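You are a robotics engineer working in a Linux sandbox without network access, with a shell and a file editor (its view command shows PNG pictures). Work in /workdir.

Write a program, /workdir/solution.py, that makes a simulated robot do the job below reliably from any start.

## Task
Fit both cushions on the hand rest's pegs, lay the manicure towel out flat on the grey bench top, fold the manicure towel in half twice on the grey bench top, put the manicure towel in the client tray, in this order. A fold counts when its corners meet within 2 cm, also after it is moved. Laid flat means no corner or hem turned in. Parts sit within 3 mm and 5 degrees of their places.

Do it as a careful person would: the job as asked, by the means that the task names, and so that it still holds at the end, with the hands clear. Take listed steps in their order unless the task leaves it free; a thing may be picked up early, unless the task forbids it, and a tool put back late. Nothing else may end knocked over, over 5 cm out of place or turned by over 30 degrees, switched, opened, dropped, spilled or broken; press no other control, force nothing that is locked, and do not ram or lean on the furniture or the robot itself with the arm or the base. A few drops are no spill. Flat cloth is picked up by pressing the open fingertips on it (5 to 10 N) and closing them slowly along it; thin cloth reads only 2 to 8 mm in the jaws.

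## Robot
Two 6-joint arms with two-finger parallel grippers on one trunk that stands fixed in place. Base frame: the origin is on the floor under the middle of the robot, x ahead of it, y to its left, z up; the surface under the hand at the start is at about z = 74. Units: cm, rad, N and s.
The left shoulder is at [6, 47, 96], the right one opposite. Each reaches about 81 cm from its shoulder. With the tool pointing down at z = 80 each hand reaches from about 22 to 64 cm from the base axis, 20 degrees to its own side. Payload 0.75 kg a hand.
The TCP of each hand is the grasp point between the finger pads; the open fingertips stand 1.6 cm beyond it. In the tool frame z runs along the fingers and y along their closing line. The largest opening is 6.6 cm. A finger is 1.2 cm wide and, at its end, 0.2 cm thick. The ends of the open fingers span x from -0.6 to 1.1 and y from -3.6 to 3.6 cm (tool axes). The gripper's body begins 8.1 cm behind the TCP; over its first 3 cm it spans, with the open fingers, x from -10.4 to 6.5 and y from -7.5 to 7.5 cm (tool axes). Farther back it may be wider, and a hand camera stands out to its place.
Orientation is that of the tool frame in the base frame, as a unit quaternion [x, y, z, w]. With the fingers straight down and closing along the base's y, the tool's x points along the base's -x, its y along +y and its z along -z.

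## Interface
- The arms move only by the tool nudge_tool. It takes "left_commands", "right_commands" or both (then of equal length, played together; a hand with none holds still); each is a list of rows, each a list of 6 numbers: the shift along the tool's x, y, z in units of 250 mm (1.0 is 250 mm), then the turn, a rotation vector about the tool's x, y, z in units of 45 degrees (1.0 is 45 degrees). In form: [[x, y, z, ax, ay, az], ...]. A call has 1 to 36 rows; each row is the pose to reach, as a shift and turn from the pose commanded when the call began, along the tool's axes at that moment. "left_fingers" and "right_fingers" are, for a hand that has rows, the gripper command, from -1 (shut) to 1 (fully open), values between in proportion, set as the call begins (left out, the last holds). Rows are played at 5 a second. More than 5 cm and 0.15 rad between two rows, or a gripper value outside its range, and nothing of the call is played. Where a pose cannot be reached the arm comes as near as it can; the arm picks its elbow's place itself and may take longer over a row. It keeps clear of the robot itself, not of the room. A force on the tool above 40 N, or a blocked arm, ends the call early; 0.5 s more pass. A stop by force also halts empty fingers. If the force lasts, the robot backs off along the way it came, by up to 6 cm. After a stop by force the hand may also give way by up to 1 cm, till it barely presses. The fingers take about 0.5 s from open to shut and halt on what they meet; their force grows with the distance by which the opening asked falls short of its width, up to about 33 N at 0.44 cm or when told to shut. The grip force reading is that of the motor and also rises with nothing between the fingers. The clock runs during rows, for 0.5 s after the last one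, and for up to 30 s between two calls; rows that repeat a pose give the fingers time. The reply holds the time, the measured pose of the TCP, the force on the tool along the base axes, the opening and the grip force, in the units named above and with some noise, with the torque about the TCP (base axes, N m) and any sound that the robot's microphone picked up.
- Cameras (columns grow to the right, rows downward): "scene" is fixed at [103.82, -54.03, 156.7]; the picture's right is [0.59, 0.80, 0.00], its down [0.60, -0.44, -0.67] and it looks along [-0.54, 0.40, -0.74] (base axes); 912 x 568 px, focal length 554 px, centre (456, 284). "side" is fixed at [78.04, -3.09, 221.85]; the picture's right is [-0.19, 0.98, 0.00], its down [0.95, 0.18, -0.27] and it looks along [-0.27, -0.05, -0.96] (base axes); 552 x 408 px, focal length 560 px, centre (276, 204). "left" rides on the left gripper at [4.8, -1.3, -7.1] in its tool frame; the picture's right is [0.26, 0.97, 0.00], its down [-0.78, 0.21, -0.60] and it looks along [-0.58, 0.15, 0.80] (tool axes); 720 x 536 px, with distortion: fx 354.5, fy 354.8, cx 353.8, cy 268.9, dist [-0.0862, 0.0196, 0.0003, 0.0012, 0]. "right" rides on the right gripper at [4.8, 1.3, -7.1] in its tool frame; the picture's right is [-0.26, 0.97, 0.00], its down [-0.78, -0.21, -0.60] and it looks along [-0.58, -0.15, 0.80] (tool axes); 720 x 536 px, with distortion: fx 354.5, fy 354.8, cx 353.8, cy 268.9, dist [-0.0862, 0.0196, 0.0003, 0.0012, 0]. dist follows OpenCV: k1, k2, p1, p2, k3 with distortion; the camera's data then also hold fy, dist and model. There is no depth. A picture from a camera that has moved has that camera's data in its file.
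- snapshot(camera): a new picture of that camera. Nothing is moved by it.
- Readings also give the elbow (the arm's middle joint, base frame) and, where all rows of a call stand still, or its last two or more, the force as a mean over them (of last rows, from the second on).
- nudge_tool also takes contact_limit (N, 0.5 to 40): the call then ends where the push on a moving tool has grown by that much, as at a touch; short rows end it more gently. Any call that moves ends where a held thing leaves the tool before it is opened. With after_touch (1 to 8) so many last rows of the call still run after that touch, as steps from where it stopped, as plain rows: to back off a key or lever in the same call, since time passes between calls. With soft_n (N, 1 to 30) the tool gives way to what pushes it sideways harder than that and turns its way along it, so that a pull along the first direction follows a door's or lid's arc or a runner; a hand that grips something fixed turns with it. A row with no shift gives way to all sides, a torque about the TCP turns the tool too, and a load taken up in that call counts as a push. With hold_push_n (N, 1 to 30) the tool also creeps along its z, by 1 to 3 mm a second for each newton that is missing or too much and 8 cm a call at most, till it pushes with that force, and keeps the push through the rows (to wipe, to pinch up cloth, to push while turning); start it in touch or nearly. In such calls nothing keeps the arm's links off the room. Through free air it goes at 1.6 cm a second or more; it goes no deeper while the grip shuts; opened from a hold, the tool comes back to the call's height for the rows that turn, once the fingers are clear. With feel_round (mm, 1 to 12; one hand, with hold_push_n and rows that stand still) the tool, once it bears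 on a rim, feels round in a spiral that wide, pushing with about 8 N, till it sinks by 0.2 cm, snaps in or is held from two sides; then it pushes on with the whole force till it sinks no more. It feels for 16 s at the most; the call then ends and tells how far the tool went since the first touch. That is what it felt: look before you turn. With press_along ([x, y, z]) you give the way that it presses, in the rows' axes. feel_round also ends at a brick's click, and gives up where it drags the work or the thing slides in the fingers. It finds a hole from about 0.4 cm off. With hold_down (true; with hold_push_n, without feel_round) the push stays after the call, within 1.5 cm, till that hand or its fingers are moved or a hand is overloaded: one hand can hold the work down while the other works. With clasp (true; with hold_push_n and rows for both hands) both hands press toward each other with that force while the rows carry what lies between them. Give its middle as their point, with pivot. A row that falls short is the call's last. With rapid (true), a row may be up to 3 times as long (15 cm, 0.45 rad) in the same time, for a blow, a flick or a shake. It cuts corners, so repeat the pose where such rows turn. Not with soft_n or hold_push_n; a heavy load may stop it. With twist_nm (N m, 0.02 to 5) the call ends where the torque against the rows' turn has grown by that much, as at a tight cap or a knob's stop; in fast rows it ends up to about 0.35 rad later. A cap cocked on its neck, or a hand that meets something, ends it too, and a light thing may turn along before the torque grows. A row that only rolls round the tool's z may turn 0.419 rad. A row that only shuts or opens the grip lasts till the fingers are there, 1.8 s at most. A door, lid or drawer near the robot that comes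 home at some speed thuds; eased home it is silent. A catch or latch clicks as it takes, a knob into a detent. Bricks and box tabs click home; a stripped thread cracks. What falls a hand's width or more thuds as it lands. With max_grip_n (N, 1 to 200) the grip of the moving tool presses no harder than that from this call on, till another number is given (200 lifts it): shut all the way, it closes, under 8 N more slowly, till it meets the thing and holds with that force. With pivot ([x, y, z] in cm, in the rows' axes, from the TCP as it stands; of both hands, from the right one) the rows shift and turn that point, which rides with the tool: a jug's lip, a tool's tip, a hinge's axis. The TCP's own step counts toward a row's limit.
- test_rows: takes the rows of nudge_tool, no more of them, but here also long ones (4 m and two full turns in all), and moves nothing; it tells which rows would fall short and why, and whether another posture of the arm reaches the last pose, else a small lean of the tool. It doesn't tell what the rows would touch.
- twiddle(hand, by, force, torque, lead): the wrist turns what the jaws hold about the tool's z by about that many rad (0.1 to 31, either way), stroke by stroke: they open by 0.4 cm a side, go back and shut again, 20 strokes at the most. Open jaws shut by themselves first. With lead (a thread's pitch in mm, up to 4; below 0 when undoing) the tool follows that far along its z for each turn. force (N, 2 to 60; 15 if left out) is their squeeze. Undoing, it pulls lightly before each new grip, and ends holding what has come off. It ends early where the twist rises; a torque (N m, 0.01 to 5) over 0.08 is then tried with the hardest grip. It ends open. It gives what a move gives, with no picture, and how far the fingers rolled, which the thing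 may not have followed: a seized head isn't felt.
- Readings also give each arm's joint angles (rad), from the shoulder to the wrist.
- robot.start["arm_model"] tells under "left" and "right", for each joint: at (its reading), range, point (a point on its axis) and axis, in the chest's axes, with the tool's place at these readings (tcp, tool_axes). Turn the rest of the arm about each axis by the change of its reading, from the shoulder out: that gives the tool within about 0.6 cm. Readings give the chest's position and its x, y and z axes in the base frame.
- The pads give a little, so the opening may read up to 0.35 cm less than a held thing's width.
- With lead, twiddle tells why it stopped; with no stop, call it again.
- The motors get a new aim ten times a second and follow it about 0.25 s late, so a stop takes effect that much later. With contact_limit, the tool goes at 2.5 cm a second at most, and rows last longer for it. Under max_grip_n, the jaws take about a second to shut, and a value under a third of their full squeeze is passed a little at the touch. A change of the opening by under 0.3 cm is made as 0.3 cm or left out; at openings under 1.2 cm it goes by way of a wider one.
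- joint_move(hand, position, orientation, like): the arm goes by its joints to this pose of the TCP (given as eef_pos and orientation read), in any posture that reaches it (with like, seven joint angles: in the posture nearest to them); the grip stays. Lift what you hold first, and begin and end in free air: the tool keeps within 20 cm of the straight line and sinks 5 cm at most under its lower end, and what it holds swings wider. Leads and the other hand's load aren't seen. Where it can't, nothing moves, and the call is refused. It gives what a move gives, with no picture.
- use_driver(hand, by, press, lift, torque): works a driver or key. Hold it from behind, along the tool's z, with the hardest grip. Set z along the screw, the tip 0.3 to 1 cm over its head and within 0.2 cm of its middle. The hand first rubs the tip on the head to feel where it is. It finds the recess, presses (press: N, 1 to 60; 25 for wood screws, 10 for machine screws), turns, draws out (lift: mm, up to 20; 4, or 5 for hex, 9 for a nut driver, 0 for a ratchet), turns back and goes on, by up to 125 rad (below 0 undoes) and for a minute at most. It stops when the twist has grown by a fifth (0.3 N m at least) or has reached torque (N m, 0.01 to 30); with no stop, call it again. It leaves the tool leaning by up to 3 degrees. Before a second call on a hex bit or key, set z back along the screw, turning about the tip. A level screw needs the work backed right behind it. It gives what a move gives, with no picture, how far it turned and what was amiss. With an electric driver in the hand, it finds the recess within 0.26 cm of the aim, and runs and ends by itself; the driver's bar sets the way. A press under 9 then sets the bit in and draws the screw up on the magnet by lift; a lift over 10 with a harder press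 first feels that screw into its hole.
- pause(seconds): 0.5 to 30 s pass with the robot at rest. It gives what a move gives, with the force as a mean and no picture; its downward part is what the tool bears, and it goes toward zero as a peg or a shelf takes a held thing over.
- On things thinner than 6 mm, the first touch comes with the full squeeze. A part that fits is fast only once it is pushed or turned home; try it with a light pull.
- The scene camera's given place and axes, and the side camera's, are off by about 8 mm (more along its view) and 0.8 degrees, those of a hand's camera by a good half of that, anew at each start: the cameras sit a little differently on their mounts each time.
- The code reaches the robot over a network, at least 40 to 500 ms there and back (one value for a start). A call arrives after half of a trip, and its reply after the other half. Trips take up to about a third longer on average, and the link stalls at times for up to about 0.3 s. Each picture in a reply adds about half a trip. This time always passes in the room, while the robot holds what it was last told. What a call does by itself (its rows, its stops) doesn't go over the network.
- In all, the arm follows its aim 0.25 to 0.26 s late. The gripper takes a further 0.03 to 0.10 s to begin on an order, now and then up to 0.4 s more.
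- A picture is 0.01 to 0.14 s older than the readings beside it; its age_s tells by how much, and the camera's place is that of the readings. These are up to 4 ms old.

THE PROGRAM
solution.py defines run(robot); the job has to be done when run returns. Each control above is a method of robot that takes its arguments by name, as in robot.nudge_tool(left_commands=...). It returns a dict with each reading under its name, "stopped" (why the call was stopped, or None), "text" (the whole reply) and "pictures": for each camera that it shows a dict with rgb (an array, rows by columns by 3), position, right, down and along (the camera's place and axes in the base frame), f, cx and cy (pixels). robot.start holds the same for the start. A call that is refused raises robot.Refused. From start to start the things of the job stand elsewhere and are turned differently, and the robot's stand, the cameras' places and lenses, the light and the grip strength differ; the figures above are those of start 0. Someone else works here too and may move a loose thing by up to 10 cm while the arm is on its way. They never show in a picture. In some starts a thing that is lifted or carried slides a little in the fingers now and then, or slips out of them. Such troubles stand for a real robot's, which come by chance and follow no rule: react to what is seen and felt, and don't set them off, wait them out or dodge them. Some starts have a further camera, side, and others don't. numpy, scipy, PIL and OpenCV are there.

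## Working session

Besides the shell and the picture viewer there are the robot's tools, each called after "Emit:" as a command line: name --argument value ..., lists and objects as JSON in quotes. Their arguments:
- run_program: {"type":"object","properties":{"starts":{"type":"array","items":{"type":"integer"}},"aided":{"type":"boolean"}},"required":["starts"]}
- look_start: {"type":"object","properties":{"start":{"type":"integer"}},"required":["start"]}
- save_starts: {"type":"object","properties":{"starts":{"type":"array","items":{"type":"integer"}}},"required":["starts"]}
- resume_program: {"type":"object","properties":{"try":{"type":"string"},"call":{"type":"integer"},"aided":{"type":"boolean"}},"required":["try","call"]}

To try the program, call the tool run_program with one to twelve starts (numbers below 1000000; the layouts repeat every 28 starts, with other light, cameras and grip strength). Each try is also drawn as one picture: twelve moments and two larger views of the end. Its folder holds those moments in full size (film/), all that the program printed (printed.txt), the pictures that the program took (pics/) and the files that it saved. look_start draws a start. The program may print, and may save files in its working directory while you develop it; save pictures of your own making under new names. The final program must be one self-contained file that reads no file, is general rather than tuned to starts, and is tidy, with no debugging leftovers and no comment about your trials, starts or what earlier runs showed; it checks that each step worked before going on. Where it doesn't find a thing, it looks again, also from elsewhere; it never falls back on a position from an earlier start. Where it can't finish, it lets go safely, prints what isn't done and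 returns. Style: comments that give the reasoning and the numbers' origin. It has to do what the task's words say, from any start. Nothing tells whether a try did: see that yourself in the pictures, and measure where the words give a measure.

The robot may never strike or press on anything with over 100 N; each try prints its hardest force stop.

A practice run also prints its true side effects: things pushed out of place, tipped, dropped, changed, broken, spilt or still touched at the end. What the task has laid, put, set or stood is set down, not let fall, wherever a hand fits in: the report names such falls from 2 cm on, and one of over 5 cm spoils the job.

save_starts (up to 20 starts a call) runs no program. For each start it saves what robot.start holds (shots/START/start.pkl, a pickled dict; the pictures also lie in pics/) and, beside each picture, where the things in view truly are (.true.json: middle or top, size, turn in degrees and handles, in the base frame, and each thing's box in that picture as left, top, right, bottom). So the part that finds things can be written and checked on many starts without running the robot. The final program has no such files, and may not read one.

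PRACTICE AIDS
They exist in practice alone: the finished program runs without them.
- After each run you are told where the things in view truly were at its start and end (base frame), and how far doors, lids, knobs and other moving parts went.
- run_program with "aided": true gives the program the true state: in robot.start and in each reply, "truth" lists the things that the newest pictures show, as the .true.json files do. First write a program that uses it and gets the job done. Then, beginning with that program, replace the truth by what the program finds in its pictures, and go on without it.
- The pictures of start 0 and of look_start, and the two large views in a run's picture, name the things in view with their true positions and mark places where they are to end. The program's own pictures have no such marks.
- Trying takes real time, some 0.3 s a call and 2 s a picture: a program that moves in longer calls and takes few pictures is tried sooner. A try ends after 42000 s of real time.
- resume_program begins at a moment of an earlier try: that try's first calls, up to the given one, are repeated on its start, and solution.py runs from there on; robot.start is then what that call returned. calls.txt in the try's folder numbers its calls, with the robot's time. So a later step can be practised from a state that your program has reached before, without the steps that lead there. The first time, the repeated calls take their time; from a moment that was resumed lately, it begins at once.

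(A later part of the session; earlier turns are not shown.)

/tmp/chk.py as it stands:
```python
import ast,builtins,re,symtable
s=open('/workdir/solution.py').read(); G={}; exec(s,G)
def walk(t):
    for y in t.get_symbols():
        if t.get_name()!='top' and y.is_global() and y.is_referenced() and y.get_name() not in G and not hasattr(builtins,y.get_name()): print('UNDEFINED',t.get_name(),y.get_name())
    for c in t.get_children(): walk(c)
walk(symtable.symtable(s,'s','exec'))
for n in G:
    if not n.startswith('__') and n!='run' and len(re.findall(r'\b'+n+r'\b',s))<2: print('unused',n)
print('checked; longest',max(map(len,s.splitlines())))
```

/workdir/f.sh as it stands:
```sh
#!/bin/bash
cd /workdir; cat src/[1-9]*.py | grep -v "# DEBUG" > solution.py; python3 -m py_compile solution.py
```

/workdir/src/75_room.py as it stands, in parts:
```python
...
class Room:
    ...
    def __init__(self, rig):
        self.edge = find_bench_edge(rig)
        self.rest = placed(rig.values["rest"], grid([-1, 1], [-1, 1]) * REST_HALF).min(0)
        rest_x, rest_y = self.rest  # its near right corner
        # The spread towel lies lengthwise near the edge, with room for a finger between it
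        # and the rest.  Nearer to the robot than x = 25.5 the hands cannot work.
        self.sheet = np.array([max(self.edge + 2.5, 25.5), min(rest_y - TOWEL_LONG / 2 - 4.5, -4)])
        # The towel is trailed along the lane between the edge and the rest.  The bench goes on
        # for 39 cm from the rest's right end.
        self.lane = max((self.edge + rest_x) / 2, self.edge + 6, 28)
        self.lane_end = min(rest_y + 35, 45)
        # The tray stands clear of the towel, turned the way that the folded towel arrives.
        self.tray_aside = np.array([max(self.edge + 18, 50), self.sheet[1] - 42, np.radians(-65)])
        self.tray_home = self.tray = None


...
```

```bash
cd /workdir; ls src; cat src/8*.py; cat /tmp/mock4.py | head -60; grep -n "TIME_LIMIT\|ATTEMPT_TIME\|^TOWEL_\|^TRAY_" src/*.py
```

```text
10_head.py
20_geometry.py
30_arm.py
40_vision.py
50_rig.py
60_survey.py
70_cushions.py
75_room.py
80_cloth.py
82_sight.py
85_spread.py
87_fold.py
88_tray.py
90_run.py
# ---------------------------------------------------------------- handling cloth

PRESS = 8.0             # N on the open fingertips; the task gives 5 to 10
CLOTH_IN_JAWS = 0.08    # shut on nothing the jaws read about 0, on a pinch of one layer 0.15 to 0.26


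def reach_pose(rig, hand, point, wanted=None, at=TIP):
    """The tool's point `at` put at a place, as near to the wanted turn as the arm holds with ease.

    Where the arm needs more reach, the tool leans away from its shoulder.
    """
    arm, outward = rig.arms[hand], bearing(rig, hand, point)
    wanted = tool_axes(outward) if wanted is None else wanted
    turns = [about_z(outward) @ about_y(-tilt) @ about_z(-outward) @ wanted
             for tilt in np.radians(np.arange(0, 90, 3))]
    poses = [Pose(point - axes @ at, axes) for axes in turns]
    return next((pose for pose in poses if arm.ease(pose) > 0.6), max(poses, key=arm.ease))


def level_pose(rig, hand, xy, heading, opening, lean=0.0, period=2 * np.pi, stiffness=1.5):
    """Fingertips on the bench with the closing line level, as near as may be to a heading and lean.

    With a period of pi the opposite heading does as well.
    """
    arm, outward = rig.arms[hand], bearing(rig, hand, xy)
    best = (-np.inf, None)
    for turn in wrap(heading - outward + np.radians(np.arange(0, 360, 5))):
        off = abs(wrap(outward + turn - heading, period))
        for slant in np.radians(np.arange(-20, 46, 5)):     # at 57 the body would touch
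            score = -stiffness * off - abs(slant - lean) - 0.1 * abs(turn)
            if score < best[0]:
                continue
            pose = tip_pose(at_height(xy, 0), tool_axes(outward + turn, slant))
            ease = min(arm.ease(pose), arm.ease(pose.shifted(4 * UP)))
            score -= 2 * max(0.6 - ease, 0) + 9 * (ease < 0)
            if score > best[0]:
                score -= 1.5 * max(0.7 - clearance(pose, opening, [rest_obstacle(rig)]), 0)
                best = max(best, (score, pose), key=lambda option: option[0])
    if arm.ease(best[1]) < 0 or clearance(best[1], opening, [rest_obstacle(rig)]) < -0.5:
        raise Failed("the towel is out of reach")
    return best[1]


def bear(rig, hand, point, roll=0.0, force=PRESS, rows=2):
    """Push the fingertips down at a point and roll them about it; the roll and height reached."""
    axes, out = rig.pose(hand).R, unit(point - rig.arms[hand].shoulder)
    # The arm is softest about its shoulder: pushed that way round, the fingers do not slide.
    way = unit(np.cross(np.cross(UP, out), out))
    shift = (point - rig.tips(hand)) * [1, 1, 0]
    turn = roll * unit(np.cross(axes[:, 1], UP))
    row = np.r_[shift @ axes / 25, turn @ axes / (np.pi / 4)].tolist()
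    rig.send({hand + "_commands": [row] * rows}, None,
             {"hold_push_n": force, "press_along": (way @ axes).tolist(), "pivot": TIP.tolist()})
    return np.arcsin(rig.pose(hand).R[2, 1]), rig.tips(hand)[2]


def rock(rig, hand, point, roll):
    """The roll at which both fingertips touch, and the one at which the hand is left.

    Rocked to either side, the hand rises by that side's fingertip; the two heights tell.
    """
    first_roll, first_height = bear(rig, hand, point, 0.035 - roll)
    roll, height = bear(rig, hand, point, -0.04 - first_roll)
    level = (first_roll + roll) / 2 + (height - first_height) / (rig.arms[hand].opening + 0.7)
    return np.clip(level, -0.04, 0.035), roll


def press(rig, hand, pose, within=0.12):
    """Come down on the cloth where a pose puts the open fingertips, and bear on both alike."""
    point = pose.apply(TIP)
    rig.settle(hand, pose.shifted(1.6 * UP), within)
    rig.move(hand, pose.shifted(0.4 * UP), speed=0.4)
    level, roll = rock(rig, hand, point, bear(rig, hand, point, rows=6)[0])
    if abs(level) > 0.02:   # more than the calibration mostly leaves: the hand may have slid
        again, roll = rock(rig, hand, point, roll)
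        log("  rocked %.1f %.1f" % tuple(np.degrees([level, again])))  # DEBUG
        level = min(level, again, key=abs)
    for _ in range(4):
        if abs(level - roll) < within / 24:
            break
        roll, _ = bear(rig, hand, point, level - roll)
    log("  press", hand, rig.tips(hand) - point, "level %.1f roll %.1f" % tuple(np.degrees([level, roll])), "head %.0f lean %.0f" % (np.degrees(angle_of(pose.R[:, 1])) - 90, np.degrees(np.arccos(-pose.R[2, 2]))))  # DEBUG


def relieve(rig, hand):
    """Take back the push on the bench."""
    bear(rig, hand, rig.tips(hand), force=1, rows=7)


def hover(rig, hand, gap):
    """From bearing on the cloth to a small gap over it; the shoulder's friction takes some tries."""
    raised = rig.pose(hand).shifted(gap * UP)
    relieve(rig, hand)
    for _ in range(7):
        if rig.pose(hand).p[2] > raised.p[2] - 0.12:
            break
        rig.move(hand, raised, speed=0.5)
    log("  hover %.2f" % (rig.pose(hand).p[2] - raised.p[2] + gap))  # DEBUG


def shut(rig, hands):
    """Close slowly along the cloth, which rises between the fingers, then squeeze."""
    rig.hold(hands, 5, {hand: 0 for hand in hands}, max_grip_n=12)
    rig.hold(hands, 1, {hand: 0 for hand in hands}, max_grip_n=33)
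    log("  shut", hands, [rig.arms[hand].opening for hand in hands])  # DEBUG


def holds(rig, hands):
    return all(rig.arms[hand].opening > CLOTH_IN_JAWS for hand in hands)


def check_hold(rig, hands):
    if not holds(rig, hands):
        raise Failed("the towel has slipped out of the fingers")


def pinch(rig, hand, xy, heading, opening, **options):
    """Pinch the cloth at a place, in a ridge along a heading; whether the jaws hold it."""
    pose = level_pose(rig, hand, xy, heading, opening, **options)
    rig.rise([hand], 10)
    rig.travel({hand: pose.shifted(5 * UP - 6 * pose.R[:, 2])}, grips={hand: opening}, max_grip_n=33)
    press(rig, hand, pose, within=0.3)
    shut(rig, [hand])
    relieve(rig, hand)
    return holds(rig, [hand])


def unpinch(rig, hands, opening, stroke=0.0, apart=0.0):
    """Undo pinches the way they were made: the fingers open on the bench and spread the ridge.

    Meanwhile they may stroke toward the robot, still pressing, and each pull outward by
    `apart`, so that the middle of the hem between them does not lag behind in a wave.
    """
    shares, call = np.minimum(np.arange(1, 8)[:, None] / [6, 4, 1], 1), {}
    for hand in hands:
        bear(rig, hand, rig.tips(hand), force=5, rows=6)
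        shifts = shares * [-stroke, side(hand) * apart, 0]
        call[hand + "_commands"] = np.c_[shifts @ rig.pose(hand).R / 25, 0 * shifts].tolist()
    rig.send(call, {hand: opening for hand in hands}, {})
    rig.follow({hand: [rig.pose(hand).shifted(4 * UP)] for hand in hands}, speed=1.0)


def release(rig, hands):
    """Open only a little, since the fingers would take the cloth along, and draw them out."""
    rig.hold(hands, 3, {hand: 2.5 for hand in hands})
    rig.follow({hand: [rig.pose(hand).shifted(-4 * rig.pose(hand).R[:, 2])] for hand in hands}, speed=1.5)


def carry(rig, stations, speed):
    """Both hands in step through stations, each a pose for either hand."""
    rig.follow({hand: [station[hand] for station in stations] for hand in HANDS}, speed=speed)


def span(rig):
    return norm(rig.tips("left") - rig.tips("right"))


def stretch(rig):
    """Draw the hands apart until the cloth between them holds them back, then ease it again.

    The arms give way by about 1 cm for 5 N, and that shows in their readings.
    """
    def part(by):
        way = unit(rig.tips("left") - rig.tips("right"))
        carry(rig, [{hand: rig.pose(hand).shifted(side(hand) * by / 2 * way) for hand in HANDS}], 0.5)
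    missing = 0.0
    for _ in range(10):
        wanted = span(rig) + 1.8
        part(1.8)
        check_hold(rig, HANDS)
        missing = max(missing + wanted - span(rig) - 0.15, 0)   # friction takes a little each time
        log("  stretch %.2f %.2f" % (span(rig), missing), rig.arms["left"].force, rig.arms["right"].force, [rig.arms[h].opening for h in HANDS])  # DEBUG
        if missing > 0.7 or span(rig) > 41.5:   # along its diagonal the weave would go on giving
            break
    part(-missing)
    log("  eased %.2f" % span(rig))  # DEBUG


def shake(rig):
    """Two quick swings, which throw open what has only caught on other cloth."""
    rig.play({hand: [rig.pose(hand).shifted([swing, 0, 0]) for swing in [3, 3, -3, -3] * 2 + [0] * 3]
              for hand in HANDS}, rapid=True)


def lay(rig, station, length, ramp, speed=2.5, over=1.0, end=0.6):
    """Lay down cloth that hangs by `length` from both hands, hem first.

    station(distance, height) gives the hands' poses that far before their end.  The hem
    touches during a shallow ramp and is drawn along, so that it cannot turn under.  Then the
    hands come down as fast as they advance, and the cloth unrolls without sliding.
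    """
    knee = length - 2.5
    carry(rig, [station(knee + ramp, length + 5)], 2)
    rig.hold(HANDS, 3)
    check_hold(rig, HANDS)
    carry(rig, [station(knee + ramp, length + over)], 1)
    tw(rig, "  lay start")  # DEBUG
    carry(rig, [station(knee + ramp / 2, (length + over + knee) / 2), station(knee, knee),
                station((knee + 1) / 2, (knee + 1.5) / 2), station(1, 1.5)], speed)
    carry(rig, [station(0, end)], 1)
    tw(rig, "  laid")  # DEBUG
    check_hold(rig, HANDS)


def part_hands(rig):
    """Up and apart, from where the hands stand back to back."""
    rig.follow({hand: [rig.pose(hand).shifted([0, 9 * side(hand), 9])] for hand in HANDS}, speed=2)


def let_go(rig, room):
    """Set down whatever cloth is held, and clear the bench of both hands."""
    keeper = [hand for hand in HANDS if CLOTH_IN_JAWS < rig.arms[hand].opening < 2
              and rig.tips(hand)[2] > BENCH_Z + 3][:1]
    free = [hand for hand in HANDS if hand not in keeper]
    rig.hold(free, 3, {hand: max(rig.arms[hand].opening, 3.0) for hand in free})
    if span(rig) < 25:
        rig.rise(HANDS, 5)
        part_hands(rig)
    rig.park(free)
    for hand in keeper:
        spot = (room.lane, -2)
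        rig.rise([hand], 12)
        rig.travel({hand: reach_pose(rig, hand, at_height(spot, 12))})
        rig.move(hand, reach_pose(rig, hand, at_height(spot, 1.5)), speed=1.5)
        release(rig, [hand])
        rig.park([hand])


# ---------------------------------------------------------------- seeing the towel

Patch = namedtuple("Patch", "place half flaw")  # a rectangle of cloth and how far its edge strays
Tip = namedtuple("Tip", "place outward")        # a corner of the cloth and the way that it points
FREE_RAY = unit(np.array([0, -0.42, 1]))    # the middle of the band that the fingers leave free


def view_pose(rig, hand, xy, heading, distance, lean=0.0):
    """The tool pose that shows a place on the bench clear of the fingers."""
    at = rig.arms[hand].mount.apply(distance * FREE_RAY)
    return reach_pose(rig, hand, at_height(xy, 0), tool_axes(heading, lean), at)


def look_down(rig, spots, distance, lean=0.0):
    """Each hand's view of its spot, given as place and heading."""
    rig.rise(list(spots), 11)
    rig.travel({hand: view_pose(rig, hand, *spot, distance, lean) for hand, spot in spots.items()},
               grips={hand: MAX_OPENING for hand in spots})
    return {hand: rig.look(hand) for hand in spots}


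def towel_edge(view, height=0.2):
    """The towel's outline in a view as places on the bench, but for where something hides it."""
    tint = cv2.GaussianBlur(view.rgb @ np.float32(TINTS["towel"]), (0, 0), 0.7)
    rest = cv2.dilate(view.mask("brass") * (view.blue < -0.45) | view.mask("cushion"), np.ones((9, 9)))
    edge = [np.zeros((0, 2))]
    for contour in view.contours("towel"):
        points, outward = snap_to_edge(contour, tint)
        # A contact shadow is dark only for some pixels, a finger for many.
        true = np.max([sample(view.brightness, points + k * outward) for k in (5, 12)], 0) > DARK
        true &= sample(view.fingers | rest, points + 3 * outward) == 0
        true &= ((contour > 4) & (contour < view.size - 5)).all(1)
        if true.sum() > 20:
            edge.append(view.on_plane(points[true], height))
    edge = np.concatenate(edge)
    return edge[((edge > SEARCH_AREA[0] - 5) & (edge < SEARCH_AREA[1] + 5)).all(1)]


def towel_spots(view, margin):
    """Places on a 1 cm grid that are covered by the towel, up to `margin` inside its outline."""
    xs, ys = (np.arange(low, high) for low, high in zip(*SEARCH_AREA))
    pixels, seen = view.pixels(grid(xs, ys, [BENCH_Z + 1]))
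    covered = seen & (sample(view.mask("towel"), pixels) > 0)
    depth = distance_transform_edt(covered.reshape(len(xs), len(ys))).ravel()
    return grid(xs, ys)[depth >= np.clip(depth.max(), 2, margin)]


def gap_under(view, xy):
    """The height of the lowest point of a towel that hangs over a place, seen from the side.

    Each ray counts where it passes the plumb line.  The picture ends 26 cm over the bench.
    """
    rays = view.rays(max(view.contours("towel"), key=len, default=np.zeros((0, 2))))
    reach = rays[:, :2] @ (xy - view.pose.p[:2]) / norm(rays[:, :2]) ** 2
    points = view.pose.p + reach[:, None] * rays
    return np.min(points[norm(points[:, :2] - xy) < 15, 2] - BENCH_Z, initial=26)


def trailing_tip(views, room):
    """The end of a towel that was drawn along the lane, from the first view that shows it."""
    for view in views:
        edge = towel_edge(view)
        # Cloth that hangs over the bench's edge is of no use, and would be misplaced.
        edge = edge[(edge[:, 0] > room.edge) & (edge[:, 0] < room.lane + 16)]
        if len(edge) > 20:
            return Tip(edge[edge[:, 1].argmin()], -np.pi / 2)
    raise Failed("the trailing towel is not to be seen")


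def find_tip(points, near, within):
    """The tip of an outline near a roughly known one; it points along the middle of its flanks.

    If the cloth has shifted by more than `within`, its nearest part is searched.
    """
    if len(points) < 20:
        raise Failed("the towel's tip is not to be seen")
    gaps = norm(points - near.place)
    close = points[gaps < max(within, gaps.min() + 4)]
    place = close[np.argmax(close @ direction(near.outward))]
    flanks = points[np.abs(norm(points - place) - 3.5) < 1.0] - place
    if len(flanks) < 2:
        return Tip(place, near.outward)
    turns = wrap(np.arctan2(-flanks[:, 1], -flanks[:, 0]) - near.outward)
    return Tip(place, near.outward + (turns.min() + turns.max()) / 2)


def fit_patch(points, place, half, spread=1.0, scales=(4, 2, 0.7, 0.25)):
    """The rectangle that an outline follows, from a guess of its place and half sizes."""
    points = points[box_distance(unplaced(place, points), half) < 10]
    if len(points) < 100:
        raise Failed("the towel is not where it was laid")
< truncated lines 334-868 >
...], "lean %.0f" % np.degrees(np.arcsin(best_strip_pinches(rig, np.r_[middle, 0])[1]["right"].R[0, 2])))  # DEBUG
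    return np.r_[middle, 0]


def first_fold(rig, room, sheet, edges):
    """Fold the flat towel along its length; the strip, its fold toward the robot."""
    place = place_for_strip(rig, room)
    for _ in range(3):
        pinches = pinch_sheet(rig, {hand: refit_patch(sheet, edges[hand]) for hand in HANDS}, FOLD_LEAD)
        if holds(rig, HANDS):
            break
        unpinch(rig, HANDS, EDGE_OPENING)
        sheet, edges, curls = survey_sheet(rig, sheet.place)
        if curls != []:
            raise Failed("a missed pinch has rumpled the towel")
    else:
        raise Failed("the fingers do not get hold of the flat towel")
    station = lift_fold(rig, pinches, sheet.place[2], 18, pull=1.2)
    end = np.array([place[0] - STRIP_HALF[0] + 1.2, room.sheet[1]])
    lay(rig, lambda distance, height: station(end + [distance, 0], height, 0), 12.2, ramp=10)
    if place[1] > end[1] + 0.3:     # there it has to be drawn, as the rest is in the way of the lay
        carry(rig, [station(np.array([end[0], place[1]]), 0.8, 0)], 1.2)
    release(rig, HANDS)
    return survey_strip(rig, place)


def survey_strip(rig, place):
    strip = survey_patch(rig, place, STRIP_HALF, 25, 0.3)[0]
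    tw(rig, "strip")  # DEBUG
    # Hems that miss each other by 2 cm make the strip 1 cm wider.
    if abs(strip.half[0] - STRIP_HALF[0]) > 0.5 or abs(strip.half[1] - STRIP_HALF[1]) > 0.7 or strip.flaw > 1.5:
        raise Failed("the first fold's corners do not meet")
    return strip


def pinch_layers(rig, pose, hands):
    """Press the right hand on two loose layers and shut these hands on the cloth.

    Closed half way, the fingers push up both layers in a hump.  Closing on along the bench
    would squeeze the lower one out again, so the right hand first rises by a few mm.
    """
    press(rig, "right", pose)
    rig.hold(hands, 4, {hand: 2.0 for hand in hands}, max_grip_n=12)
    hover(rig, "right", 0.45)
    shut(rig, hands)


def pinch_strip(rig, strip):
    """Pinch both layers of the strip across its middle."""
    pinches = best_strip_pinches(rig, strip.place)[1]
    # The left hand goes first: where both lean toward the robot, it stands under the right one.
    rig.travel({"left": pinches["left"].shifted(4 * UP), "right": pinches["right"].shifted([0, -16, 10])},
               grips={hand: EDGE_OPENING for hand in HANDS}, max_grip_n=33)
    press(rig, "left", pinches["left"])
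    rig.move("right", pinches["right"].shifted([0.7, 0, 4]))
    pinch_layers(rig, pinches["right"], HANDS)
    for _ in range(2):
        if rig.arms["right"].opening > TWO_LAYERS or not holds(rig, ["left"]):
            break
        print(f"Pinching again: at {rig.arms['right'].opening:.2f} cm the jaws hold one layer at most.")
        unpinch(rig, ["right"], EDGE_OPENING)
        pinch_layers(rig, pinches["right"], ["right"])


def second_fold(rig, strip):
    """Fold the strip across its length; the packet's place, its last fold to the right."""
    pinch_strip(rig, strip)
    tw(rig, "  pinched")  # DEBUG
    if not holds(rig, HANDS):
        raise Failed("the fingers do not get hold of the once folded towel")
    upright = strip_pinches(strip.place, np.radians(-3))
    station = lift_fold(rig, upright, strip.place[2] + np.pi / 2, 24, pull=1.3)
    # Nearer than x = 38.3 the left gripper would come too close to the robot's stand.
    end = np.array([max(strip.place[0], 38.3), strip.place[1] - 10.5])
    lay(rig, lambda distance, height: station(end + [0, distance], height, np.pi / 2, tilt=38),
        18.6, ramp=11, over=1.2, end=1.0)
    release(rig, HANDS)
    part_hands(rig)
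    rig.park(["left"])
    return smooth_packet(rig, np.r_[end + [0, PACKET_HALF[1] - 1.3], 0])


def fold_pose(xy, height, yaw):
    """The right hand astride the last fold of a packet, its fingers tilted toward the hems."""
    return tip_pose(at_height(xy, height), about_z(yaw) @ about_x(TOW_TILT) @ tool_axes(0))


def grip_fold(rig, place):
    """Grip the middle of a packet's last fold, which stands up in a ridge; the packet's place.

    The fingertips stay 1 cm over the bench and so leave the layers under them alone.
    """
    for opening in (3.8, 4.8):
        spot = placed(place, np.array([0, -7]))
        edge = towel_edge(look_down(rig, {"right": (spot, place[2])}, 26)["right"], 0.8)
        place = fit_patch(edge, place, PACKET_HALF, spread=0.1).place
        tw(rig, "packet before grip")  # DEBUG
        pose = fold_pose(placed(place, np.array([0, TOW_INSET - PACKET_HALF[1]])), 1.15, place[2])
        rig.travel({"right": pose.shifted(-5 * pose.R[:, 2])}, grips={"right": opening}, max_grip_n=33)
        rig.settle("right", pose.shifted(-2 * pose.R[:, 2]), 0.2)
        rig.move("right", pose, speed=0.5)
        rig.hold(["right"], 3, {"right": 0}, max_grip_n=33)
        log("  gripped", rig.tips("right") - pose.apply(TIP), rig.arms["right"].opening)  # DEBUG
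        if holds(rig, ["right"]):
            return place
        release(rig, ["right"])
    raise Failed("the fingers do not get hold of the folded towel")


def smooth_packet(rig, place):
    """Draw the packet out from under the left fingertips, which levels its layers; its new place.

    Laid down, the outer layer is slack along the open side, so one fingertip runs 1.2 cm inside
    that edge.  They begin 8.5 cm before the hems, and the arms give way by up to 2.5 cm.
    """
    place = grip_fold(rig, place)
    spot = placed(place, PACKET_HALF - [1.2 + MAX_OPENING / 2, 8.5])
    pose = level_pose(rig, "left", spot, place[2] - np.pi / 2, MAX_OPENING, lean=0.6, stiffness=5)
    log("  smooth lean %.0f" % np.degrees(np.arccos(-pose.R[2, 2])), pose.R[:, 1], rig.arms["left"].ease(pose), clearance(pose, MAX_OPENING, [rest_obstacle(rig)]))  # DEBUG
    rig.travel({"left": pose.shifted(9 * UP)})
    rig.settle("left", pose.shifted(2 * UP), 0.3)
    rig.move("left", pose.shifted(0.9 * UP), speed=0.4)
    bear(rig, "left", pose.apply(TIP), force=5, rows=8)
    way = 11 * direction(place[2] - np.pi / 2)
    rig.move("right", fold_pose(rig.tips("right")[:2] + way, 1.3, place[2]), speed=0.8)
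    check_hold(rig, ["right"])
    rig.rise(["left"], 6, speed=1.0)
    release(rig, ["right"])
    rig.park(["left"])
    return place + np.r_[way, 0]


def survey_packet(rig, place, floor):
    """The twice folded towel, with the distance between its corners for its flaw.

    Corners that miss each other make steps in the outline; the outermost points toward
    either side of the diagonal are the two that lie farthest apart.  That is good to about
    0.6 cm, and a corner that lies short under the others does not show.
    """
    outward = bearing(rig, "right", place)
    heading = outward + wrap(place[2] - outward, np.pi)
    spot = placed(place, np.array([0, 3])) - 2 * direction(heading)
    edge = towel_edge(look_down(rig, {"right": (spot, heading)}, 38)["right"], floor + 0.4)
    packet = fit_patch(edge, place, PACKET_HALF)
    near = edge[norm(edge - corner_of(packet, 1, 1)) < 5]
    if len(near) < 20 or np.abs(packet.half - PACKET_HALF).max() > 0.7 or packet.flaw > 1.7:
        tw(rig, "packet bad")  # DEBUG
        raise Failed("the towel's layers do not lie on each other")
    ends = [near[np.argmax(near @ direction(packet.place[2] + angle))] for angle in np.radians([17, 73])]
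    tw(rig, "packet est %.2f" % norm(ends[0] - ends[1]))  # DEBUG
    return packet._replace(flaw=norm(ends[0] - ends[1]))


def check_corners(packet, limit):
    if packet.flaw > limit:
        raise Failed(f"the folded towel's corners lie {packet.flaw:.1f} cm apart")


# ---------------------------------------------------------------- into the tray

def draw_in(rig, place, tray):
    """Draw the packet over the rim by its fold, low, so that its layers never hang apart.

    It swings in behind the hand like a trailer, about a point 13 cm back on its middle line,
    and the hand turns along with it.  Returns where it should then lie.
    """
    start = rig.tips("right")[:2]
    trailing = angle_of(start - tray[:2])
    # Cloth that runs against the wall can hook on the rim and take the tray along.  So the fold
    # is up 1.5 cm before any of it gets there, by enough for its ends to droop by 2.8 cm.
    fold = placed(place, grid([-1, 0, 1], [-1]) * PACKET_HALF)
    run_up = np.clip(box_distance(unplaced(tray, fold), TRAY_HALF).min() - 1.5, 1.5, 8)
    for _ in range(4):  # the end depends on how the packet arrives, and that on the end
        end = tray[:2] - (PACKET_HALF[1] - TOW_INSET) * direction(trailing)
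        length, axle, poses = norm(end - start), start + 13 * direction(place[2] + np.pi / 2), []
        for gone in np.linspace(0, length, int(length / 2)):
            xy = start + gone * unit(end - start)
            trailing = angle_of(axle - xy)
            axle = xy + 13 * direction(trailing)
            height = min(np.interp(gone, [0, run_up], [1.3, TRAY_RIM + 2.8]), 1.5 + 0.75 * (length - gone))
            poses.append(fold_pose(xy, height, trailing - np.pi / 2))
    log("  draw", end, "yaw", np.degrees(wrap(trailing - tray[2], np.pi)), min(rig.arms["right"].ease(p) for p in poses))  # DEBUG
    rig.move("right", *poses, speed=2)
    check_hold(rig, ["right"])
    return np.r_[tray[:2], trailing - np.pi / 2]


def put_in_tray(rig, room, packet):
    """Bring the packet into the tray and see that it lies inside; the packet there."""
    move_tray(rig, room, lambda: room.tray_aside, 3.0)
    place = draw_in(rig, grip_fold(rig, packet.place), room.tray)
    release(rig, ["right"])
    tw(rig, "drawn")  # DEBUG
    packet = survey_packet(rig, place, TRAY_FLOOR)
    room.tray, expected = None, room.tray   # the towel may have drawn it along
    locate_tray(rig, room, expected)
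    corners = np.array([corner_of(packet, x, y) for x, y in grid([-1, 1], [-1, 1])])
    log("  inside", box_distance(unplaced(room.tray, corners), TRAY_HALF))  # DEBUG
    if box_distance(unplaced(room.tray, corners), TRAY_HALF).max() > 0.3:
        raise Failed("the towel lies on the tray's rim")
    return packet


# scripted kinematic check of the whole towel pipeline over the layouts
import sys,os,pickle,glob,json,numpy as np,cv2,inspect,time
from scipy.spatial.transform import Rotation as Ro
os.makedirs('/tmp/mock',exist_ok=True); os.chdir('/tmp/mock')
src=open('/workdir/solution.py').read()
def one(s,upper,verbose=False,curly=False):
    G={'__name__':'sol'}; exec(compile(src,'solution.py','exec'),G); globals().update({k:v for k,v in G.items() if k[0]!='_'})
    st=pickle.load(open(f'/workdir/shots/{s}/start.pkl','rb')); T={}
    for f in glob.glob(f'/workdir/shots/{s}/pics/*.true.json'):
        for t in json.load(open(f))['things']: T[t['name']]=t
    mid=lambda t:np.array(t.get('centre',t.get('middle'))[:2]); 
    rest=np.r_[mid(T['hand rest']),np.pi/2]; x0=round(rest[0]-25)
    T.setdefault('client tray',dict(centre=[x0+20,rest[1]-34.5-33],yaw=20))
    yk=[k for k in T['client tray'] if 'yaw' in k or 'turn' in k][0]
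    S=dict(tray=np.r_[mid(T['client tray']),wrap(np.radians(T['client tray'][yk]),np.pi)],heap=mid(T['manicure towel']),n=0); notes={}
    def note(k,v):
        st_=[f.function for f in inspect.stack(0) if f.filename=='solution.py' and f.function not in('send','play','follow','move','travel','carry','do_towel','spread','<lambda>','<dictcomp>','hold')]
        k=k+' '+'<'.join(st_[:3]); notes[k]=min(notes.get(k,9),v)
    class M:
        Refused=type('Refused',(Exception,),{})
        def __init__(s):
            s.start=st; s.t=0; s.n=0; s.op={'left':6.6,'right':6.6}; s.arm={h:Arm(h,st) for h in s.op}; s.cmd={h:s.arm[h].read for h in s.op}; s.shut={}
        def reply(s):
            r=dict(time=s.t,stopped=None,text='')
            for h in s.op: r.update({h+'_eef_pos':s.cmd[h].p.tolist(),h+'_orientation':Ro.from_matrix(s.cmd[h].R).as_quat().tolist(),h+'_opening':max(s.op[h],.45),h+'_wrist_force':[0,0,0]})
            return r
        def nudge_tool(s,**a):
            s.n+=1; P={}
            for h in s.op:
                rows=a.get(h+'_commands')
                if rows is None: continue
                assert 1<=len(rows)<=36; r=np.array([[0]*6]+rows,float); k=3 if a.get('rapid') else 1
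                assert np.linalg.norm(np.diff(r[:,:3],axis=0),axis=1).max()*25<=5*k,('row shift',h)
                Rs=Ro.from_rotvec(r[:,3:]*np.pi/4); assert (Rs[:-1].inv()*Rs[1:]).magnitude().max()<=.15*k,('row turn',h)
                P[h]=[s.cmd[h]@Pose(x[:3]*25,R.as_matrix()) for x,R in zip(r[1:],Rs[1:])]; n=len(rows)
                if h+'_fingers' in a: s.op[h]=(a[h+'_fingers']+1)*3.3
                q=np.array([s.arm[h].joints(p) for p in [s.cmd[h]]+P[h]])
                if abs(np.diff(q,axis=0)).max()>.5: note('jump '+h,-abs(np.diff(q,axis=0)).max())
                s.cmd[h]=P[h][-1]
                for p in P[h][::2]+P[h][-1:]:
                    e=s.arm[h].ease(p); pts=p.apply(hand_points(s.op[h])); cross=np.r_[grid([-3,0,3],np.linspace(-7.5,7.5,7),[-8.1]),grid(np.linspace(-10.4,6.5,8),[-3,0,3],[-8.1]),hand_points(s.op[h])[56:]]; c=box_distance(flat_pose(rest).inverse().apply(p.apply(cross)),[8.8,2.6,8.6]).min()
                    if e<-0.05: note('ease '+h,e)
                    if c<.7: note('rest '+h,c)
                    if pts[:,0].max()>x0+56: note('wall '+h,x0+58-pts[:,0].max())
                    if p.p[0]<21.5: note('trunk '+h,p.p[0]-22)
                    if p.apply(cross[:45])[:,2].min()<75: note('bench '+h,p.apply(cross[:45])[:,2].min()-74)
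            for i in range(0,n,2):
                a_,b_=(P[h][i] if h in P else s.cmd[h] for h in HANDS)
                if norm(a_.p-b_.p)<30:
                    box=grid(np.linspace(-10.4,6.5,6),np.linspace(-7.5,7.5,5),[-8.1,-12]); d=box_distance((a_.inverse()@b_).apply(box)-[-1.95,0,-12],[8.45,7.5,4]).min()
                    if d<0.1: note('hands',d)
            s.t+=.2*n+.8; return s.reply()
        def snapshot(s,camera): s.t+=.4; return dict(s.reply(),pictures={camera:None})
    m=M(); rig=Rig(m)
    for h in HANDS: rig.values[h+' joints']*=0
    rig.values['rest']=rest
    class V: camera='scene'
    G['Rig'].look=lambda self,c:(m.snapshot(c),V)[1]
    G.update(log=(print if verbose else lambda *a:print(*a) if 'strip at' in str(a[0]) else 0),tw=lambda *a:0,checkpoint=lambda *a,**k:0,start_over=lambda *a:1/0)
    G['find_bench_edge']=lambda rig:x0
src/10_head.py:24:TOWEL_LONG, TOWEL_SHORT = 39.8, 27.6
src/10_head.py:25:TRAY_HALF = (14.0, 11.0)
src/10_head.py:26:TRAY_RIM, TRAY_FLOOR = 2.2, 0.4
src/90_run.py:3:TIME_LIMIT = 3300       # s on the robot's clock, at which the towel is given up
src/90_run.py:4:ATTEMPT_TIME = 650      # s that the way from a heap into the tray takes if nothing goes wrong
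src/90_run.py:17:    return (TIME_LIMIT - rig.time) / ATTEMPT_TIME
src/90_run.py:45:        rig.deadline = TIME_LIMIT
```

```bash
cd /workdir; python3 - <<'E'
p='src/75_room.py'; s=open(p).read()
old=s[s.index("        # The tray stands clear of the towel, turned"):s.index("        self.tray_home = self.tray = None")]
new='''        # The tray stands clear of the towel, turned the way that the folded towel arrives.  Far
        # to the right it has to be a little nearer, or the arm would not reach into it.
        aside = max(self.sheet[1] - 42, -59.5)
        ahead = max(self.edge + 18, np.interp(aside, [-59.5, -50], [48.7, 50]))
        self.tray_aside = np.array([ahead, aside, np.radians(-65)])
'''
s=s.replace(old,new); open(p,'w').write(s)
E
./f.sh; python3 /tmp/chk.py; (for s in 4 0 14 1; do (timeout 100 python3 /tmp/mock4.py $s > /tmp/o$s.txt 2>&1 &) ; done; sleep 1; while pgrep -f mock4.py >/dev/null; do sleep 1; done); tail -n 12 /tmp/o4.txt /tmp/o0.txt /tmp/o14.txt /tmp/o1.txt; cat src/90_run.py
```

```text
checked; longest 114
==> /tmp/o4.txt <==
Folded twice; the corners show 0.0 cm apart.
In the tray; the corners show 0.0 cm apart.
A mishap with the towel at 686 s: forced
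Pinching again: at 0.45 cm the jaws hold one layer at most.
Pinching again: at 0.45 cm the jaws hold one layer at most.
Folded twice; the corners show 0.0 cm apart.
In the tray; the corners show 0.0 cm apart.
4 right x0 29 yb -20 ok sim 1363 calls 680 cpu 7
     0.28 rest left lay<shake_out<lay_away
     0.57 rest left release<lay_away<flatten
     0.66 rest left bear<rock<press
     -0.03 hands press<pinch_layers<pinch_strip

==> /tmp/o0.txt <==
Folded twice; the corners show 0.0 cm apart.
In the tray; the corners show 0.0 cm apart.
A mishap with the towel at 650 s: forced
Pinching again: at 0.45 cm the jaws hold one layer at most.
Pinching again: at 0.45 cm the jaws hold one layer at most.
Folded twice; the corners show 0.0 cm apart.
In the tray; the corners show 0.0 cm apart.
0 right x0 34 yb -10 ok sim 1336 calls 672 cpu 6
     -0.15 ease left bear<rock<press
     0.06 hands press<pinch_layers<pinch_strip
     0.02 hands settle<press<pinch_layers
     -0.17 ease right lay<second_fold<attempt_towel

==> /tmp/o14.txt <==
Pinching again: at 0.45 cm the jaws hold one layer at most.
Folded twice; the corners show 0.0 cm apart.
In the tray; the corners show 0.0 cm apart.
A mishap with the towel at 622 s: forced
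Pinching again: at 0.45 cm the jaws hold one layer at most.
Pinching again: at 0.45 cm the jaws hold one layer at most.
Folded twice; the corners show 0.0 cm apart.
In the tray; the corners show 0.0 cm apart.
14 right x0 14 yb -5 ok sim 1280 calls 640 cpu 5
     0.06 rest left lay_sheet<flatten<attempt_towel
     0.06 hands press<pinch_layers<pinch_strip
     0.01 hands settle<press<pinch_layers

==> /tmp/o1.txt <==
     -0.37 ease left pinch_layers<pinch_strip<second_fold
     -0.46 ease right pinch_layers<pinch_strip<second_fold
     -0.46 ease right bear<relieve<hover
     -0.26 ease right hover<pinch_layers<pinch_strip
     -0.37 ease left shut<pinch_layers<pinch_strip
     -0.26 ease right shut<pinch_layers<pinch_strip
     -0.26 ease right bear<unpinch<pinch_strip
     -0.26 ease right unpinch<pinch_strip<second_fold
     -0.15 hands settle<press<pinch_layers
     -0.18 hands press<pinch_layers<pinch_strip
     -0.13 ease left lift_fold<second_fold<attempt_towel
     -0.16 ease right lift_fold<second_fold<attempt_towel
# ---------------------------------------------------------------- the job

TIME_LIMIT = 3300       # s on the robot's clock, at which the towel is given up
ATTEMPT_TIME = 650      # s that the way from a heap into the tray takes if nothing goes wrong


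def note_tray(rig, room):
    """Note where the tray belongs before the towel can catch on it."""
    try:
        locate_tray(rig, room)
    except MISHAPS as trouble:
        print("The tray is looked for again once the towel is lifted:", trouble)
    rig.park()


def attempts_left(rig):
    return (TIME_LIMIT - rig.time) / ATTEMPT_TIME


def corner_limit(rig):
    """The gap that is let pass: less than the task's while there is ample time to redo the towel."""
    left = attempts_left(rig)
    return CORNER_GAP - 0.2 if left > 2 else CORNER_GAP if left > 1 else np.inf


def attempt_towel(rig, room):
    """Spread, fold and stow the towel; the packet in the tray."""
    take_long_edge(rig, room)
    sheet, edges = flatten(rig, room)
    strip = first_fold(rig, room, sheet, edges)
    packet = survey_packet(rig, second_fold(rig, strip), 0.0)
    print(f"Folded twice; the corners show {packet.flaw:.1f} cm apart.")
    check_corners(packet, corner_limit(rig))
    packet = put_in_tray(rig, room, packet)
    print(f"In the tray; the corners show {packet.flaw:.1f} cm apart.")
    check_corners(packet, corner_limit(rig))
    return packet


def do_towel(rig, room):
    """The towel's whole way; after any mishap it is taken up anew as a heap."""
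    note_tray(rig, room)
    room.tray = None    # the towel may draw it along
    for attempt in range(12):
        rig.deadline = TIME_LIMIT
        try:
            if attempt:
                let_go(rig, room)
            return attempt_towel(rig, room)
        except MISHAPS as trouble:
            print(f"A mishap with the towel at {rig.time:.0f} s:", trouble)
            start_over(rig, room, trouble)  # DEBUG
            room.tray = None
        finally:
            rig.deadline = np.inf
        if attempts_left(rig) < 0.9:
            break
    let_go(rig, room)
    raise Failed("every attempt has gone wrong")


def put_tray_back(rig, room, packet):
    """Slide the tray to where it stood, gripping it clear of the towel in it."""
    if room.tray_home is None:
        return
    cloth = np.zeros((0, 2))
    if packet is not None:
        outline = placed(packet.place, rectangle(packet.half, 12)[0].reshape(-1, 2))
        corners = [corner_of(packet, x, y) for x, y in grid([-1, 1], [-1, 1])]
        cloth = unplaced(room.tray, np.r_[outline, corners])
    move_tray(rig, room, lambda: room.tray_home, 1.5, cloth)


def run(robot):
    rig, room, packet = Rig(robot), None, None
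    step = "the cushions are not fitted and the towel is not folded"
    try:
        calibrate(rig)
        fit_cushions(rig)
        rig.park()
        step = "the towel is not folded and in the tray"
        for camera in rig.fixed_cameras:
            check_fixed_camera(rig, rig.look(camera))
        room = Room(rig)
        checkpoint(rig, "cush", room=vars(room))  # DEBUG
        packet = do_towel(rig, room)
        step = "the towel is in the tray, but not folded neatly enough"
        check_corners(packet, CORNER_GAP)
    except MISHAPS as trouble:
        print(f"Not done: {step} ({trouble}).")
    try:
        if room is not None:
            put_tray_back(rig, room, packet)
        rig.park()
        tw(rig, "end")  # DEBUG
    except MISHAPS as trouble:
        print(f"Not done: the tray is not back in its place ({trouble}).")
```

```bash
cd /workdir; grep -n "TWO_LAYERS" solution.py /tmp/mock4.py; grep -n "draw_in\|release<put\|tray" /tmp/o*.txt | grep -v "In the tray"; cp solution.py old/solution_batch2.py; wc solution.py
```

```text
solution.py:2117:TWO_LAYERS = 0.28   # a pinch of one layer reads up to 0.26 in the jaws, one of two from 0.3 on
solution.py:2243:        if rig.arms["right"].opening > TWO_LAYERS or not holds(rig, ["left"]):
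/tmp/mock4.py:93:    G['TWO_LAYERS']=.5; cc=G['check_corners']; S['cc']=0
  2473  14876 115364 solution.py
```

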